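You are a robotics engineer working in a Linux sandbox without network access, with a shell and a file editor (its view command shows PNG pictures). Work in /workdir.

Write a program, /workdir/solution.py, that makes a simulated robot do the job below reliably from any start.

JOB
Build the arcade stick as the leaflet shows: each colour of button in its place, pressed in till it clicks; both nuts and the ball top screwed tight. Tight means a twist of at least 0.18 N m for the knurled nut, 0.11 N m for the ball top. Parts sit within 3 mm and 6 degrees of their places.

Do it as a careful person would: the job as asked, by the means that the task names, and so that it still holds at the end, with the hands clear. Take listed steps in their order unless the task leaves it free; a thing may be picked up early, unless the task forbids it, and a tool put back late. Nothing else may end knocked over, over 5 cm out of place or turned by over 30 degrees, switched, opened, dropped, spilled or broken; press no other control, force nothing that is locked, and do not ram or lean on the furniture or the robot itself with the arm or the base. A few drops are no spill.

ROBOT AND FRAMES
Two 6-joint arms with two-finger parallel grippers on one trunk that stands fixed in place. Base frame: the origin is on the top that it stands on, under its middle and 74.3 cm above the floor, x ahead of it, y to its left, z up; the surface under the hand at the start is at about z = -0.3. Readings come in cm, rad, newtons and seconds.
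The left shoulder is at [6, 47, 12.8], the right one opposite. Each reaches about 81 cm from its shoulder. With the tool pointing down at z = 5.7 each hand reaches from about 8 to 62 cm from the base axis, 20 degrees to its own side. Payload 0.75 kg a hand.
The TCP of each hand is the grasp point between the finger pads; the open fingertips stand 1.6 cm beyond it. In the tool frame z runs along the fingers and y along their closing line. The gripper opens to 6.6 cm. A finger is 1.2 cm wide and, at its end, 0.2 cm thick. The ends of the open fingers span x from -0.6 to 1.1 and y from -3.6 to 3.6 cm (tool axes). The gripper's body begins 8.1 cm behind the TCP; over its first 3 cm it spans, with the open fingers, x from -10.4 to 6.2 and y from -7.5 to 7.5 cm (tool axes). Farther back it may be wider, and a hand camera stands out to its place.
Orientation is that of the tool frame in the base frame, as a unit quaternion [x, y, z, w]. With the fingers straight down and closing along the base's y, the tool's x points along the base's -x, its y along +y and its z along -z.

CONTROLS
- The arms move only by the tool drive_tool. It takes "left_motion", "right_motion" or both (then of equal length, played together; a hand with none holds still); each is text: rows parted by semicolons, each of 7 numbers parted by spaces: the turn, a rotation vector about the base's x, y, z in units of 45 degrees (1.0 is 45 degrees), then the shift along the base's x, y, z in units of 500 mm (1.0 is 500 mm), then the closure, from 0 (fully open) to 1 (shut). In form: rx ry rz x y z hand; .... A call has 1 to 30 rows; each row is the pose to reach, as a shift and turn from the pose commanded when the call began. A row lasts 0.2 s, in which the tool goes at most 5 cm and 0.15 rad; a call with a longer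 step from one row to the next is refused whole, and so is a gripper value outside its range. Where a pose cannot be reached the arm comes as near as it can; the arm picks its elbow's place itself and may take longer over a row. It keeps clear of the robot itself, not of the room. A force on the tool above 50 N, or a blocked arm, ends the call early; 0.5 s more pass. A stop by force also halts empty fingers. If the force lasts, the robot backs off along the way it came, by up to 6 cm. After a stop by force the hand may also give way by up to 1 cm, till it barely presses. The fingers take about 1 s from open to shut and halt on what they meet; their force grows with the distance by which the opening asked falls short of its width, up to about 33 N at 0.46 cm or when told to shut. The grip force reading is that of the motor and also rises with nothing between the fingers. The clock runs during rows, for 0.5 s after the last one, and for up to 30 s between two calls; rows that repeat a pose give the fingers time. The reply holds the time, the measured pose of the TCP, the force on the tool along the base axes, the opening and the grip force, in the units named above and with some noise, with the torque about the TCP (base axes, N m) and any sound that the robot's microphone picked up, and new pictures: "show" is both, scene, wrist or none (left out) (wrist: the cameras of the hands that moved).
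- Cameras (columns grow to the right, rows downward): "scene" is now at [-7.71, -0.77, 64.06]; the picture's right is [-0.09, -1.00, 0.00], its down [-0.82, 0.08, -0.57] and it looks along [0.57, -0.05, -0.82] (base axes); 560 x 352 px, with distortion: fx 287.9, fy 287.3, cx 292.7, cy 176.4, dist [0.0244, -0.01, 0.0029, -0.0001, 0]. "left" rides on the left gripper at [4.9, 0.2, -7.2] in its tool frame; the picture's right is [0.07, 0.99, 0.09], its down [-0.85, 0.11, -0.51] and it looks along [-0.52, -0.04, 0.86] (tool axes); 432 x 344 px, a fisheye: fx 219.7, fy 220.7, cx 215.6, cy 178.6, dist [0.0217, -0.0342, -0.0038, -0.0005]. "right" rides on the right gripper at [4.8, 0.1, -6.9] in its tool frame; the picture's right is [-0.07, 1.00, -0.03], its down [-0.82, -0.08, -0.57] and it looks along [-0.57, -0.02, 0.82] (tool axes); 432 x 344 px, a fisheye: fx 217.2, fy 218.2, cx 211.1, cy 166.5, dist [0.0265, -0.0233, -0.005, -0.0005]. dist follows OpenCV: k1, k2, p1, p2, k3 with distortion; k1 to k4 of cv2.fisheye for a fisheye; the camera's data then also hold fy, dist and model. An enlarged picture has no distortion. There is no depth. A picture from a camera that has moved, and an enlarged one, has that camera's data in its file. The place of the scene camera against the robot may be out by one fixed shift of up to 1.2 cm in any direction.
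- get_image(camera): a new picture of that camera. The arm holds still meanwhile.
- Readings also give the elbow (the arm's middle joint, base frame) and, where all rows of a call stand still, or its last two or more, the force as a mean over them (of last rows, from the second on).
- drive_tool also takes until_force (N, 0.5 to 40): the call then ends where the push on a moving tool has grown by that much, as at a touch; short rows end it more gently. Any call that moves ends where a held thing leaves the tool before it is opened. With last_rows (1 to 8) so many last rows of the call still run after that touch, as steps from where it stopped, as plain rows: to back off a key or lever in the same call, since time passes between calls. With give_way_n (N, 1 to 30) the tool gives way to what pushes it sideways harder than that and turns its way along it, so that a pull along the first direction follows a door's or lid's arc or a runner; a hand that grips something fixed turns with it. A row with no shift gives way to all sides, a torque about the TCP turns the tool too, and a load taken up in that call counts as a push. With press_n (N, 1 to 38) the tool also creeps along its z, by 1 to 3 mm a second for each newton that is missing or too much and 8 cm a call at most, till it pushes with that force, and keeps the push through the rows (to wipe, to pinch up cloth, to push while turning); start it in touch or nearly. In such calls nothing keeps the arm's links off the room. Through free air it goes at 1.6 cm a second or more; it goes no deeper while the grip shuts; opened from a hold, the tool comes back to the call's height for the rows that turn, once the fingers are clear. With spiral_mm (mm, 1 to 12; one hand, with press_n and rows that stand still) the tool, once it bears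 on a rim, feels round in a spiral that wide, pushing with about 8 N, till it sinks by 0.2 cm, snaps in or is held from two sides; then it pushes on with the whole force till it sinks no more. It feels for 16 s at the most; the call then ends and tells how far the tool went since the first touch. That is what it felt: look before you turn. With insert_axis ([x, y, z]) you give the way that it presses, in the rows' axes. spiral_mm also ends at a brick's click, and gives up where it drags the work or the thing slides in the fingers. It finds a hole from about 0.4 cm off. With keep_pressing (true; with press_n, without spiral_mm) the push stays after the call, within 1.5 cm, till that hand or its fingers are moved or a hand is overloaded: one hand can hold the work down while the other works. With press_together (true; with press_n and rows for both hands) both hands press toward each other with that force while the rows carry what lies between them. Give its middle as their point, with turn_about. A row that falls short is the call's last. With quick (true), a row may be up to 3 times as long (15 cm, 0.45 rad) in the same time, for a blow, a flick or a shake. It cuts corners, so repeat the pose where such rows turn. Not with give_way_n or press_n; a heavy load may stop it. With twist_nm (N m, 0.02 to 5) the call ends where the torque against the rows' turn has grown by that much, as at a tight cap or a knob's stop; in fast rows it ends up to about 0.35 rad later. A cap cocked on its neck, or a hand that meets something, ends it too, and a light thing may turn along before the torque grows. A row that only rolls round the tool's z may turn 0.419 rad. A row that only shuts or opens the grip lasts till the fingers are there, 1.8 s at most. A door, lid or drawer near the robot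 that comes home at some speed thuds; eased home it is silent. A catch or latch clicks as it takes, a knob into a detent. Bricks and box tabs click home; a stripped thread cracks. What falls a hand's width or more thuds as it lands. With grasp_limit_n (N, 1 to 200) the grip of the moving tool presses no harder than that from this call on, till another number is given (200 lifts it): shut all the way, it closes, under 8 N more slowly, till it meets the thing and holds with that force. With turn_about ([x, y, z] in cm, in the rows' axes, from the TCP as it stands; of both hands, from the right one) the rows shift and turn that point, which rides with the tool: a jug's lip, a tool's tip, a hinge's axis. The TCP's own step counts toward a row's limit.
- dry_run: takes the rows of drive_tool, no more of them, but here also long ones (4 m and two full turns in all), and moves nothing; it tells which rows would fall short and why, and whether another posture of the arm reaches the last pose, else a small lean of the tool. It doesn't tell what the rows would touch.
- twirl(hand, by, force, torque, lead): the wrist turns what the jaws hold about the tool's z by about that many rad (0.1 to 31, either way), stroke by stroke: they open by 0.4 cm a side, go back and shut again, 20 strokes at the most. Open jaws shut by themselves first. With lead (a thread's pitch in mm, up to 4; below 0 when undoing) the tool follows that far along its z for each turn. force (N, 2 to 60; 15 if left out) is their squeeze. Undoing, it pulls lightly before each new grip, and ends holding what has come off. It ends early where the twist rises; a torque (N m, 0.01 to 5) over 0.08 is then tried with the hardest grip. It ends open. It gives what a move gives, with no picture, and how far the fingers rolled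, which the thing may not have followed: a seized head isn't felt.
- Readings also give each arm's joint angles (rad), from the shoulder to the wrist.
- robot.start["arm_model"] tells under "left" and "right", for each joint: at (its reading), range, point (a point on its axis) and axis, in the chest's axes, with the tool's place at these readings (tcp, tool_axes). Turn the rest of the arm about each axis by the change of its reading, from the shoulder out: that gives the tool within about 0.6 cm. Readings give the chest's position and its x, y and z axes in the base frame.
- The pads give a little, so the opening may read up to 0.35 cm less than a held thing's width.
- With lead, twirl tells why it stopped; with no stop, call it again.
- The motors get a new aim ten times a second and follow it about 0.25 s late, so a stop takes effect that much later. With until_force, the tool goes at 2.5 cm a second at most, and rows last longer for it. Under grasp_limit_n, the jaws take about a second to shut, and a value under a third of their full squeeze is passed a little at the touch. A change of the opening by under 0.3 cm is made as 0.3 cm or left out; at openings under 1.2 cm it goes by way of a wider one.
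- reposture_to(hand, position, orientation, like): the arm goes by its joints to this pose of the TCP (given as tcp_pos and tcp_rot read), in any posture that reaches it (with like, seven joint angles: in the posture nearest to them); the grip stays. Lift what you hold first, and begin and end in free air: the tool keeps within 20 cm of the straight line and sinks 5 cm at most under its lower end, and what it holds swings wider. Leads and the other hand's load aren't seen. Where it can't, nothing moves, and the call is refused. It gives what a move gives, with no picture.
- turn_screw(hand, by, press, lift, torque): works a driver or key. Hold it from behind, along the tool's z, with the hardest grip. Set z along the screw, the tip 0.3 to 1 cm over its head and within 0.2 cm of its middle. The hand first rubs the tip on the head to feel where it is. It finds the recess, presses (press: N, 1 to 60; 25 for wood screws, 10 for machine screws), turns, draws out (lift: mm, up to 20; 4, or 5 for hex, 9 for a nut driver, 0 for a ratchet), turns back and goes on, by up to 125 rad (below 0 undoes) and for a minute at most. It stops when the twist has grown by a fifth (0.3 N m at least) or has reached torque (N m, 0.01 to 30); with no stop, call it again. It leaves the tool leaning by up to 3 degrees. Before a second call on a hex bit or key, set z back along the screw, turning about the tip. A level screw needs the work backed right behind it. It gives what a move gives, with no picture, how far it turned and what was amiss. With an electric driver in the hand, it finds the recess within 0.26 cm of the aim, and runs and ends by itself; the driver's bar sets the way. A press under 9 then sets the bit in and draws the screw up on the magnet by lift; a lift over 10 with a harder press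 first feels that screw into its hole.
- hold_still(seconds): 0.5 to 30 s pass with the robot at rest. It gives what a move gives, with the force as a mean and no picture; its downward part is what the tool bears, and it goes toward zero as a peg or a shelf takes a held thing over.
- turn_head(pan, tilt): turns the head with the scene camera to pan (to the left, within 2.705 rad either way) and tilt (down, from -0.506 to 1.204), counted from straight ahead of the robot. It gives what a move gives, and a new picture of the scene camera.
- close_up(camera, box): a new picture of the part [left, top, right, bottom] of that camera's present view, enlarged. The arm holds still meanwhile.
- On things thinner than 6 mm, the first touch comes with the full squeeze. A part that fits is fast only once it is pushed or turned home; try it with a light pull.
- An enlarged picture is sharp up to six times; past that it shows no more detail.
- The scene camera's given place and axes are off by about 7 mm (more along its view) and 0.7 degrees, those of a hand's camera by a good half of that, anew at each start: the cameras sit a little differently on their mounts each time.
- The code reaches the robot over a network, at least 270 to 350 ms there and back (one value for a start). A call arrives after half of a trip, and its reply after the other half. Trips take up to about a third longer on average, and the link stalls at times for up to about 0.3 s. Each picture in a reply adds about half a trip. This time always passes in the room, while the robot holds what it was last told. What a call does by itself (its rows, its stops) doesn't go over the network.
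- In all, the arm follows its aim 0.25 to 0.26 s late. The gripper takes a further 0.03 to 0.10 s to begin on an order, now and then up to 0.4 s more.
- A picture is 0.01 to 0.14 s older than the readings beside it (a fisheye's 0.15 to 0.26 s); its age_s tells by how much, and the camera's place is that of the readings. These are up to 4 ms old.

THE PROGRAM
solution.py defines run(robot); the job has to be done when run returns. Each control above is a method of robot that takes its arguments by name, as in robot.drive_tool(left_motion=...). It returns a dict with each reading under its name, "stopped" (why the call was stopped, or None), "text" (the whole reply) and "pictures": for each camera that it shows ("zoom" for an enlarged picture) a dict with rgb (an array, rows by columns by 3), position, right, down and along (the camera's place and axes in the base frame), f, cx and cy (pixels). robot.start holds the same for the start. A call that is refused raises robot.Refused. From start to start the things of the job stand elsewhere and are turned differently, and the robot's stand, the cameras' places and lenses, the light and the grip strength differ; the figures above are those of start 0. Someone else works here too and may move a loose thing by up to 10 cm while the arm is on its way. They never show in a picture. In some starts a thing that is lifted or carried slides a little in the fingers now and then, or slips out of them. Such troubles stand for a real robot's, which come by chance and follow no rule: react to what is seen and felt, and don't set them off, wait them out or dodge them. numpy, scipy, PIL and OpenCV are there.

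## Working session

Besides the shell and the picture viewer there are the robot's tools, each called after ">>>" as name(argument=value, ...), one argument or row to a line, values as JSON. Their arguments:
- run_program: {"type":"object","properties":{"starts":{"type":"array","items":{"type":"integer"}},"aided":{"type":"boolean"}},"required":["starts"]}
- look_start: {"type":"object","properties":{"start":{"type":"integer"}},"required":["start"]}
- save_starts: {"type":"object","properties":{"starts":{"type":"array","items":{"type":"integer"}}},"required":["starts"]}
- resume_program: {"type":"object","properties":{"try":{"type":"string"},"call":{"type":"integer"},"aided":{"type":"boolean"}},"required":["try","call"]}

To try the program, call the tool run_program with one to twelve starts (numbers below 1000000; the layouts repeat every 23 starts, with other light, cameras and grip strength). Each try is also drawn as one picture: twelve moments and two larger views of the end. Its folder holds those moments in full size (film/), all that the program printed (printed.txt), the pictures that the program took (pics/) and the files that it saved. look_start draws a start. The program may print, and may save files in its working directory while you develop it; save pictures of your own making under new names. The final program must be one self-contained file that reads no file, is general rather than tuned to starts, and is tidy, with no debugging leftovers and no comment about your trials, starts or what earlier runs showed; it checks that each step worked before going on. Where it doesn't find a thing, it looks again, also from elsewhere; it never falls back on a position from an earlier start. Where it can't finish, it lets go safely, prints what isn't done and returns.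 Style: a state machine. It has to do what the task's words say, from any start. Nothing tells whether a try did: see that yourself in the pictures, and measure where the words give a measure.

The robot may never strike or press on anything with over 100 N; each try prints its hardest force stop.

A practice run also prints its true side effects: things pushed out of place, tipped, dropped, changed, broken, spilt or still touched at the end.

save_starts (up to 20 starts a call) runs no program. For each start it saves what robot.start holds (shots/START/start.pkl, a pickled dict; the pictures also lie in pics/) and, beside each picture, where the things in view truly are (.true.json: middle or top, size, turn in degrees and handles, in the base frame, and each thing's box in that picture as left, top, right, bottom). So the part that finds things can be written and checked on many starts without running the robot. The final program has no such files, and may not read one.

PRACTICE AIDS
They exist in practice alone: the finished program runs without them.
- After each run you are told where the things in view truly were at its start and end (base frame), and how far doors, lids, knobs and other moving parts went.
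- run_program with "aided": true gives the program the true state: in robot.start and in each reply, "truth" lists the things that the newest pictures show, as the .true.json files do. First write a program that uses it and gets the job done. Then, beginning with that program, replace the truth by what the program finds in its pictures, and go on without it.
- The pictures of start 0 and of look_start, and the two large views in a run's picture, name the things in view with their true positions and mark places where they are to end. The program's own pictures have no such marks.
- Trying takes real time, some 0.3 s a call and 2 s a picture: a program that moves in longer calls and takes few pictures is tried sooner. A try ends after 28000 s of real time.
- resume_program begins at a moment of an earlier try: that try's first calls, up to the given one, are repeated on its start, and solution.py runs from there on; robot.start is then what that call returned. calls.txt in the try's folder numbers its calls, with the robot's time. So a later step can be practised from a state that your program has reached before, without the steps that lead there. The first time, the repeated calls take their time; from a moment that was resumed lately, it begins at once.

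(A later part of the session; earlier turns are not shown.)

```bash
cd /workdir && ls src exp && wc -l src/*.py && cat build.sh
```

```text
exp:
L.sh
P.py
base0.py
dev.py
e1.py
e10.py
e2.py
e3.py
e4.py
e5.py
e6.py
e7.py
e8.py
e9.py
g1.py
g10.py
g11.py
g12.py
g13.py
g14.py
g2.pkl
g2.py
g20.py
g21.py
g22.py
g3.py
g4.py
g5.py
g6.py
g7.py
g8.py
g8_0.pkl
g8_1.pkl
g9.py
g9_0.txt
g9_1.txt
lib.py
mkresume.py
mock.py
pick.py
resume.py
show.sh
trace.py
v.py

src:
00_head.py
10_geometry.py
20_view.py
22_shapes.py
24_fitting.py
26_kit.py
30_kinematics.py
32_arm.py
33_head.py
34_room.py
40_calibration.py
42_case.py
43_leaflet.py
44_parts.py
50_bench.py
52_planning.py
60_moves.py
62_handling.py
70_job.py
   13 src/00_head.py
   80 src/10_geometry.py
  120 src/20_view.py
  159 src/22_shapes.py
  113 src/24_fitting.py
   95 src/26_kit.py
   71 src/30_kinematics.py
  227 src/32_arm.py
   35 src/33_head.py
   48 src/34_room.py
   72 src/40_calibration.py
   54 src/42_case.py
   67 src/43_leaflet.py
  106 src/44_parts.py
   80 src/50_bench.py
  159 src/52_planning.py
   52 src/60_moves.py
  191 src/62_handling.py
  246 src/70_job.py
 1988 total
#!/bin/bash
# usage: build.sh [extra files appended]
cd /workdir; python3 - "$@" <<'PY'
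import glob,sys
parts=[open(f).read().strip('\n') for f in sorted(glob.glob('src/*.py'))+sys.argv[1:]]
open('solution.py','w').write('\n\n\n'.join(parts)+'\n')
compile(open('solution.py').read(),'solution.py','exec')
PY
```

```bash
cd /workdir && cat src/00_head.py src/10_geometry.py src/20_view.py src/22_shapes.py src/24_fitting.py
```

```text
"""Builds the arcade stick that the leaflet shows."""

import enum
import itertools
import math
import re
from dataclasses import dataclass

import cv2
import numpy as np
from scipy import ndimage
from scipy.optimize import least_squares, linear_sum_assignment
from scipy.spatial.transform import Rotation
# --------------------------------------------------------------------------
# Geometry: poses are 4 x 4 matrices, lengths are in cm
# --------------------------------------------------------------------------

X, Y, Z = np.eye(3)
DOWN = np.diag([-1.0, 1.0, -1.0])


def unit(v):
    v = np.asarray(v, float)
    return v / np.maximum(np.linalg.norm(v, axis=-1, keepdims=True), 1e-12)


def length(v):
    return float(np.linalg.norm(v))


def wrap(angle, period=2 * math.pi):
    return (angle + period / 2) % period - period / 2


def turn(rotvec):
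    return cv2.Rodrigues(np.array(rotvec, float))[0]


def turn_vector(rotation):
    return Rotation.from_matrix(rotation[:3, :3]).as_rotvec()


def turn_between(a, b):
    """The smallest rotation that takes direction a to direction b."""
    axis = np.cross(unit(a), unit(b))
    return turn(unit(axis) * math.atan2(length(axis), unit(a) @ unit(b)))


def pose(position=(0, 0, 0), rotation=None):
    result = np.eye(4)
    result[:3, 3] = position
    if rotation is not None:
        result[:3, :3] = rotation[:3, :3]
    return result


def upright(position, yaw=0.0):
    return pose(position, turn(Z * yaw))


def inverse(frame):
    return pose(-frame[:3, :3].T @ frame[:3, 3], frame[:3, :3].T)


def carry(frame, points):
    return np.asarray(points, float) @ frame[:3, :3].T + frame[:3, 3]


def shifted(frame, shift):
    return pose(frame[:3, 3] + shift, frame)


def nudged(frame, step):
    """The frame moved by a shift and a turn that are given in its own axes."""
    return frame @ pose(step[:3], turn(step[3:6]))


def step_between(a, b):
    """The step with which nudged() takes frame a to frame b."""
    relative = inverse(a) @ b
    return np.r_[relative[:3, 3], turn_vector(relative)]


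def blend(a, b, share):
    return nudged(a, step_between(a, b) * share)


def yaw_of(frame):
    return math.atan2(frame[1, 0], frame[0, 0])


def tilt_of(frame):
    return math.acos(min(1.0, max(-1.0, frame[2, 2])))
# --------------------------------------------------------------------------
# Pictures
# --------------------------------------------------------------------------

EDGE_LAYERS = 8


class View:
    """A picture with its lens and the pose from which it was taken."""

    def __init__(self, picture):
        self.rgb = np.asarray(picture["rgb"], np.float32)
        self.height, self.width = self.rgb.shape[:2]
        self.focal = np.array([picture["f"], picture.get("fy", picture["f"])], float)
        self.centre = np.array([picture["cx"], picture["cy"]], float) - 0.5
        self.lens = picture.get("model")
        self.dist = np.asarray(picture.get("dist", ()), float)
        axes = np.column_stack([picture["right"], picture["down"], picture["along"]])
        self.told = pose(picture["position"], Rotation.from_matrix(axes).as_matrix())
        self.pose = self.told
        self.clear = np.ones((self.height, self.width), np.uint8)
        smooth = cv2.GaussianBlur(self.rgb, (0, 0), 0.8)
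        self.slopes = [cv2.Sobel(smooth, cv2.CV_32F, *order, scale=0.125) for order in ((1, 0), (0, 1))]
        self.grain = max(1.2, 3.2 * float(np.percentile(np.linalg.norm(self.slopes[0], axis=2), 40)))
        self._edge_maps = {}

    def _fisheye_radius(self, angle):
        return angle * np.polyval([*self.dist[::-1], 1.0], angle**2)

    def _distort(self, flat):
        k1, k2, p1, p2, k3 = self.dist
        x, y = flat[..., 0], flat[..., 1]
        r2 = np.minimum(x * x + y * y, 2.5)
        gain = 1 + r2 * (k1 + r2 * (k2 + r2 * k3))
        return np.stack([x * gain + 2 * p1 * x * y + p2 * (r2 + 2 * x * x),
                         y * gain + 2 * p2 * x * y + p1 * (r2 + 2 * y * y)], -1)

    def project_local(self, points):
        """Pixels of points that are given in the camera's own frame."""
        if self.lens == "fisheye":
            off = np.maximum(np.linalg.norm(points[..., :2], axis=-1), 1e-9)
            angle = np.minimum(np.arctan2(off, points[..., 2]), 1.4)
            flat = points[..., :2] * (self._fisheye_radius(angle) / off)[..., None]
        else:
            flat = points[..., :2] / np.maximum(points[..., 2:], 0.05)
            if self.lens:
                flat = self._distort(flat)
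        return flat * self.focal + self.centre

    def project(self, points):
        return self.project_local(carry(inverse(self.pose), points))

    def rays(self, pixels):
        """Directions, in the base frame, in which pixels look."""
        seen = (np.asarray(pixels, float) - self.centre) / self.focal
        flat = seen
        if self.lens == "fisheye":
            radius = np.maximum(np.linalg.norm(seen, axis=-1, keepdims=True), 1e-9)
            angle = radius
            for _ in range(12):
                angle = np.minimum(angle + radius - self._fisheye_radius(angle), 1.4)
            flat = seen * np.tan(angle) / radius
        elif self.lens:
            for _ in range(6):
                flat = flat + seen - self._distort(flat)
        local = np.concatenate([flat, np.ones_like(flat[..., :1])], -1)
        return unit(local) @ self.pose[:3, :3].T

    def on_level(self, pixels, height):
        """Where the rays of pixels meet the level plane at a height."""
        rays = self.rays(pixels)
        return self.eye + rays * (height - self.eye[2]) / np.minimum(rays[..., 2:], -1e-3)

    @property
    def eye(self):
        return self.pose[:3, 3]

    def sample(self, pixels, image=None):
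        """Values of the picture, or of an image like it, on a 2-D grid of pixels."""
        grid = np.asarray(pixels, np.float32)
        source = self.rgb if image is None else image
        return cv2.remap(source, grid[..., 0], grid[..., 1], cv2.INTER_LINEAR,
                         borderMode=cv2.BORDER_REPLICATE)

    def shows(self, pixels, margin=2):
        """Which pixels lie inside the picture and are not covered by the fingers."""
        limit = np.array([self.width, self.height]) - 1
        inside = np.all((pixels >= margin) & (pixels <= limit - margin), -1)
        if self.lens == "fisheye":
            inside &= np.linalg.norm((pixels - self.centre) / self.focal, axis=-1) < 0.98
        index = np.clip(np.rint(pixels), 0, limit).astype(int)
        return inside & (self.clear[index[..., 1], index[..., 0]] > 0)

    def pixels_per_cm(self, point):
        return self.focal[0] / max(length(point - self.eye), 1.0)

    def cover(self, points, border=3):
        """Marks the picture as covered by the convex body that has these points."""
        local = carry(inverse(self.pose), points)
        if local[:, 2].max() < 0.5:
            return
        local[:, 2] = np.maximum(local[:, 2], 0.5)
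        hull = cv2.convexHull(np.rint(self.project_local(local)).astype(np.int32))
        cv2.fillConvexPoly(self.clear, hull, 0)
        cv2.polylines(self.clear, [hull], True, 0, 2 * border)
        self._edge_maps = {}

    def edge_maps(self, stride):
        """How much of an edge of each slant, and of a warm stripe, lies near each pixel."""
        if stride not in self._edge_maps:
            slants = np.arange(EDGE_LAYERS) * math.pi / EDGE_LAYERS
            across = np.array([np.linalg.norm(self.slopes[0] * math.cos(a) + self.slopes[1] * math.sin(a), axis=2)
                               for a in slants])
            edges = np.maximum(across - np.roll(across, EDGE_LAYERS // 2, axis=0), 0) / (across + 2 * self.grain)
            warm = self.rgb @ WARMTH
            stripes = np.clip((cv2.GaussianBlur(warm, (0, 0), 1.0) - cv2.GaussianBlur(warm, (0, 0), 4.0)) / 15, 0, 1)
            clear = np.pad(self.clear[1:-1, 1:-1], 1)
            self._edge_maps[stride] = np.array([cv2.GaussianBlur(layer * clear, (0, 0), 0.6 * stride) * clear
                                                for layer in (*edges, stripes)])
        return self._edge_maps[stride]
# --------------------------------------------------------------------------
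# Shapes: the edges that a thing shows to a camera
# --------------------------------------------------------------------------

EDGE_SPACING = 0.2


class Prism:
    """An upright prism on a rounded rectangle; a bore or a print only has its upper rim."""

    def __init__(self, half, bottom, top, corner=None, at=(0.0, 0.0), solid=True, stripe=False):
        self.half = np.broadcast_to(np.array(half, float), 2)
        self.corner = self.half[0] if corner is None else corner
        self.bottom, self.top, self.at = bottom, top, np.array(at, float)
        self.solid, self.stripe = solid, stripe
        self.rim, self.along = self._outline()

    def _outline(self):
        core = self.half - self.corner
        arcs = []
        for quarter, signs in enumerate([(1, 1), (-1, 1), (-1, -1), (1, -1)]):
            angles = (quarter + np.linspace(0, 0.999, 16)) * math.pi / 2
            arcs.append(core * signs + self.corner * np.c_[np.cos(angles), np.sin(angles)])
        loop = np.vstack(arcs + [arcs[0][:1]])
        run = np.r_[0, np.cumsum(np.linalg.norm(np.diff(loop, axis=0), axis=1))]
        count = int(np.clip(run[-1] / EDGE_SPACING, 16, 200))
        stops = (np.arange(count) + 0.5) * run[-1] / count

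        def at(distances):
            return np.c_[np.interp(distances, run, loop[:, 0]), np.interp(distances, run, loop[:, 1])]

        return at(stops) + self.at, unit(at(stops + 0.02) - at(stops - 0.02))

    def scaled(self, scale):
        return Prism(self.half * scale, self.bottom * scale, self.top * scale, self.corner * scale,
                     self.at * scale, self.solid, self.stripe)

    def ring(self, height):
        return np.c_[self.rim, np.full(len(self.rim), height)]

    def hull(self):
        return np.vstack([self.ring(self.bottom), self.ring(self.top)])

    def _flat_distance(self, points):
        over = np.abs(points[..., :2] - self.at) - (self.half - self.corner)
        return np.linalg.norm(np.maximum(over, 0), axis=-1) + np.minimum(over.max(-1), 0) - self.corner

    def distance(self, points):
        aside = self._flat_distance(points)
        above = np.maximum(points[..., 2] - self.top, self.bottom - points[..., 2])
        outside = np.hypot(np.maximum(aside, 0), np.maximum(above, 0))
        return outside + np.minimum(np.maximum(aside, above), 0)

    def edges(self, eye):
        """Points on the rims and on the upright outlines, with their directions."""
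        along = np.c_[self.along, np.zeros(len(self.rim))]
        if not self.solid:
            return self.ring(self.top), along
        points, directions = [self.hull()], [along, along]
        facing = np.cross(along, eye - self.ring(0))[:, 2]
        heights = np.arange(self.bottom + EDGE_SPACING, self.top - EDGE_SPACING / 2, EDGE_SPACING)
        for i in np.flatnonzero(facing * np.roll(facing, 1) < 0):
            share = facing[i] / (facing[i] - facing[i - 1])
            foot = self.rim[i] + share * (self.rim[i - 1] - self.rim[i])
            points.append(np.c_[np.tile(foot, (len(heights), 1)), heights])
            directions.append(np.tile(Z, (len(heights), 1)))
        return np.vstack(points), np.vstack(directions)

    def hides(self, points, eye):
        levels = np.array([[self.bottom], [self.top]]) - points[:, 2]
        enter, leave = np.clip(np.sort(levels / (eye[2] - points[:, 2] + 1e-9), axis=0), 0, 1)
        leave = np.minimum(leave, enter + 2 * length(self.half) / length(eye))
        shares = enter[:, None] + (leave - enter)[:, None] * np.linspace(0.03, 1, 9)
        inside = self._flat_distance(points[:, None] + shares[..., None] * (eye - points)[:, None])
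        return (leave - enter > 1e-5) & (inside.min(1) < -0.005)


class Sphere:
    """A ball whose middle lies at a height on the upright axis."""

    solid, stripe = True, False

    def __init__(self, radius, height):
        self.radius, self.middle = radius, Z * height
        self.half, self.top = np.array([radius, radius]), height + radius

    def scaled(self, scale):
        return Sphere(self.radius * scale, self.middle[2] * scale)

    def hull(self):
        heights, angles = np.linspace(-1, 1, 120), np.arange(120) * 2.39996
        spread = np.sqrt(1 - heights**2)
        return self.middle + self.radius * np.c_[spread * np.cos(angles), spread * np.sin(angles), heights]

    def distance(self, points):
        return np.linalg.norm(points - self.middle, axis=-1) - self.radius

    def edges(self, eye):
        sine = min(self.radius / length(eye - self.middle), 0.99)
        facing = turn_between(Z, eye - self.middle)
        angles = np.linspace(0, 2 * math.pi, 64, endpoint=False)
        circle = np.c_[np.cos(angles), np.sin(angles), np.zeros(64)]
        points = self.radius * (circle * math.sqrt(1 - sine**2) + Z * sine)
        return self.middle + points @ facing.T, np.cross(Z, circle) @ facing.T

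    def hides(self, points, eye):
        return np.zeros(len(points), bool)


class Shape:
    """A thing made of prisms and spheres."""

    def __init__(self, *pieces):
        self.pieces = pieces
        self.solids = [piece for piece in pieces if piece.solid]
        self.height = max(piece.top for piece in pieces)
        self.radius = max(np.linalg.norm(piece.hull()[:, :2], axis=1).max() for piece in pieces)
        self.core = max(piece.half.min() for piece in pieces)

    def scaled(self, scale):
        return Shape(*(piece.scaled(scale) for piece in self.pieces))

    def distance(self, points):
        return np.min([piece.distance(points) for piece in self.solids], axis=0)

    def edges(self, eye):
        """Visible edge points, their directions, and which of them are printed stripes."""
        found = [piece.edges(eye) for piece in self.pieces]
        points, along = (np.vstack(arrays) for arrays in zip(*found))
        stripe = np.repeat([piece.stripe for piece in self.pieces], [len(f[0]) for f in found])
        hidden = np.zeros(len(points), bool)
        for piece in self.solids:
            hidden |= piece.hides(points, eye)
        return points[~hidden], along[~hidden], stripe[~hidden]


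class Fingers:
    """The two fingers in the tool frame, at a given opening."""

    # Points of one finger: x, the distance outward from its gripping face, z.
    LINES = np.array([[[0.65, 0.0, 1.60], [-0.20, 0.0, 1.60]],
                      [[-0.52, 0.14, 1.51], [-0.93, 0.14, -1.39]],
                      [[0.85, 0.14, 1.51], [1.43, 1.44, -1.39]]])
    BODY = np.array([[0.85, 0.0, 1.6], [-0.4, 0.0, 1.6], [0.85, 0.12, 1.6], [-0.4, 0.12, 1.6],
                     [3.1, 0.0, -4.3], [-1.1, 0.0, -4.3], [3.1, 2.1, -4.3], [-1.1, 2.1, -4.3],
                     [3.1, 0.0, -6.5], [-1.1, 0.0, -6.5], [3.1, 2.1, -6.5], [-1.1, 2.1, -6.5]])

    def __init__(self, opening):
        self.opening = opening

    def both(self, points):
        return [(points + Y * self.opening / 2) * [1, side, 1] for side in (1, -1)]

    def edges(self, eye):
        counts = (10, 24, 24)
        points = np.vstack([np.linspace(a, b, n) for (a, b), n in zip(self.LINES, counts)])
        along = np.repeat(unit(self.LINES[:, 1] - self.LINES[:, 0]), counts, axis=0)
        points = np.vstack(self.both(points))
        return points, np.vstack([along, along * [1, -1, 1]]), np.zeros(len(points), bool)
# --------------------------------------------------------------------------
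# Fitting a shape's edges to a picture
# --------------------------------------------------------------------------

WARMTH = np.array([0.6, 0.4, -0.7], np.float32)
PROFILE_STEP = 0.5


@dataclass
class Fit:
    """A fitted pose, the share of its edges that the picture bears out, and its weight."""

    frame: np.ndarray
    support: float
    count: int
    information: np.ndarray


def outline_in(view, shape, frame):
    """The edge points that the picture shows: places, pixels, normals and stripe marks."""
    to_camera = inverse(view.pose) @ frame
    points, along, stripe = shape.edges(inverse(to_camera)[:3, 3])
    pixels = view.project_local(carry(to_camera, points))
    tangents = unit(view.project_local(carry(to_camera, points + 0.01 * along)) - pixels)
    return points, pixels, tangents[:, ::-1] * [1, -1], stripe


def edge_offsets(view, pixels, normals, stripe, reach, pixels_per_cm):
    """How far along each normal the picture's edge lies, and how clear it is (0 to 1)."""
    offsets = np.arange(-reach - 6, reach + 6.01, PROFILE_STEP)
    grid = pixels[:, None] + normals[:, None] * offsets[None, :, None]
    sideways = (normals[:, ::-1] * [1, -1])[:, None] * min(1.5, 0.07 * pixels_per_cm)
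    profile = (view.sample(grid - sideways) + view.sample(grid) + view.sample(grid + sideways)) / 3
    slope = ndimage.gaussian_filter1d(profile, 0.8 / PROFILE_STEP, axis=1, order=1) / PROFILE_STEP
    strength = np.linalg.norm(slope, axis=2)
    if stripe.any():
        width = np.clip(0.08 * pixels_per_cm, 0.9, 3.0) / PROFILE_STEP
        warm = profile[stripe] @ WARMTH
        strength[stripe] = (ndimage.gaussian_filter1d(warm, width, axis=1)
                            - ndimage.gaussian_filter1d(warm, 1.8 * width, axis=1))
    before, here, after = strength[:, :-2], strength[:, 1:-1], strength[:, 2:]
    offsets = offsets[1:-1]
    peak = (here > before) & (here >= after) & (here > view.grain) & (np.abs(offsets) <= reach)
    merit = np.where(peak, np.sqrt(np.abs(here)) * np.exp(-(offsets / reach) ** 2), 0.0)
    rows, best = np.arange(len(pixels)), merit.argmax(1)
    a, b, c = before[rows, best], here[rows, best], after[rows, best]
    fine = np.clip(0.5 * (a - c) / np.minimum(a - 2 * b + c, -1e-6), -1, 1)
    floor = ndimage.minimum_filter1d(here, int(8 / PROFILE_STEP) + 1, axis=1)[rows, best]
    clarity = np.clip((b - floor) / (1.2 * view.grain) - 0.5, 0, 1) * peak[rows, best]
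    return offsets[best] + PROFILE_STEP * fine, clarity


def refine(view, shape, frame, spread, prior=None, reaches=(5, 4, 3, 2, 2)):
    """Draws the shape onto the picture's edges; spread is the doubt about the prior pose."""
    prior = frame if prior is None else prior
    stiffness = np.diag(1 / np.asarray(spread, float) ** 2)
    for reach in reaches:
        points, pixels, normals, stripe = outline_in(view, shape, frame)
        shown = view.shows(pixels)
        if shown.sum() < 12:
            return Fit(frame, 0.0, 0, np.zeros((6, 6)))
        points, pixels, normals = points[shown], pixels[shown], normals[shown]
        scale = view.pixels_per_cm(carry(frame, points.mean(0)))
        miss, clarity = edge_offsets(view, pixels, normals, stripe[shown], reach, scale)
        moved = [view.project(carry(nudged(frame, step), points)) for step in 1e-4 * np.eye(6)]
        jacobian = ((np.array(moved) - pixels) * normals).sum(2).T / 1e-4
        away, step = step_between(prior, frame), np.zeros(6)
        for width in (0.6, 0.4, 0.3):
            weight = 2 * clarity / (1 + ((miss - jacobian @ step) / (width * reach)) ** 2) ** 2
            information = jacobian.T @ (jacobian * weight[:, None])
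            step = np.linalg.solve(information + stiffness, jacobian.T @ (weight * miss) - stiffness @ away)
        frame = nudged(frame, step)
    tolerance = max(0.9, 0.035 * scale)
    borne = clarity * (np.abs(miss - jacobian @ step) < tolerance)
    return Fit(frame, float(borne.mean()), int(borne.sum()), information)


def best_shifts(view, shape, frame, reach_cm, keep=1, anywhere=False):
    """The shifts in the picture at which the shape's edges fit best, with their merits."""
    points, pixels, normals, stripe = outline_in(view, shape, frame)
    shown = np.flatnonzero(view.shows(pixels) | anywhere)
    if len(shown) < 12:
        return []
    shown = shown[::len(shown) // 200 + 1]
    reach = reach_cm * view.pixels_per_cm(carry(frame, points[shown].mean(0)))
    stride = 1 if reach < 12 else 2 if reach < 36 else 3
    steps = stride * np.arange(-int(reach / stride) - 1, int(reach / stride) + 2)
    shifts = np.stack(np.meshgrid(steps, steps), -1).reshape(-1, 2)
    spots = np.rint(pixels[shown]).astype(int) + shifts[:, None]
    columns, rows = np.clip(spots, 0, [view.width - 1, view.height - 1]).transpose(2, 0, 1)
    slant = np.arctan2(normals[shown, 1], normals[shown, 0])
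    layers = np.where(stripe[shown], EDGE_LAYERS, np.rint(slant / math.pi * EDGE_LAYERS) % EDGE_LAYERS)
    merit = view.edge_maps(stride)[layers.astype(int), rows, columns].mean(1).reshape(len(steps), -1)
    peaks = np.flatnonzero(merit == ndimage.maximum_filter(merit, 5))
    peaks = peaks[np.argsort(-merit.flat[peaks])[:keep]]
    return [(float(merit.flat[i]), shifts[i]) for i in peaks]


def slid(view, frame, anchor, shift, level):
    """The frame moved so that its anchor point shifts by so many pixels."""
    point = carry(frame, anchor)
    pixel = view.project(point) + shift
    if level:
        return shifted(frame, view.on_level(pixel, point[2]) - point)
    return shifted(frame, view.eye + view.rays(pixel) * length(point - view.eye) - point)


def track(view, shape, frame, spread, reach_cm, level=True, anchor=None):
    """Finds the shape near where it is expected."""
    anchor = Z * shape.height * 0.6 if anchor is None else anchor
    shifts = best_shifts(view, shape, frame, reach_cm, keep=2)
    starts = [frame] + [slid(view, frame, anchor, shift, level) for _, shift in shifts]
    return max((refine(view, shape, start, spread, frame) for start in starts), key=lambda fit: fit.support)
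```

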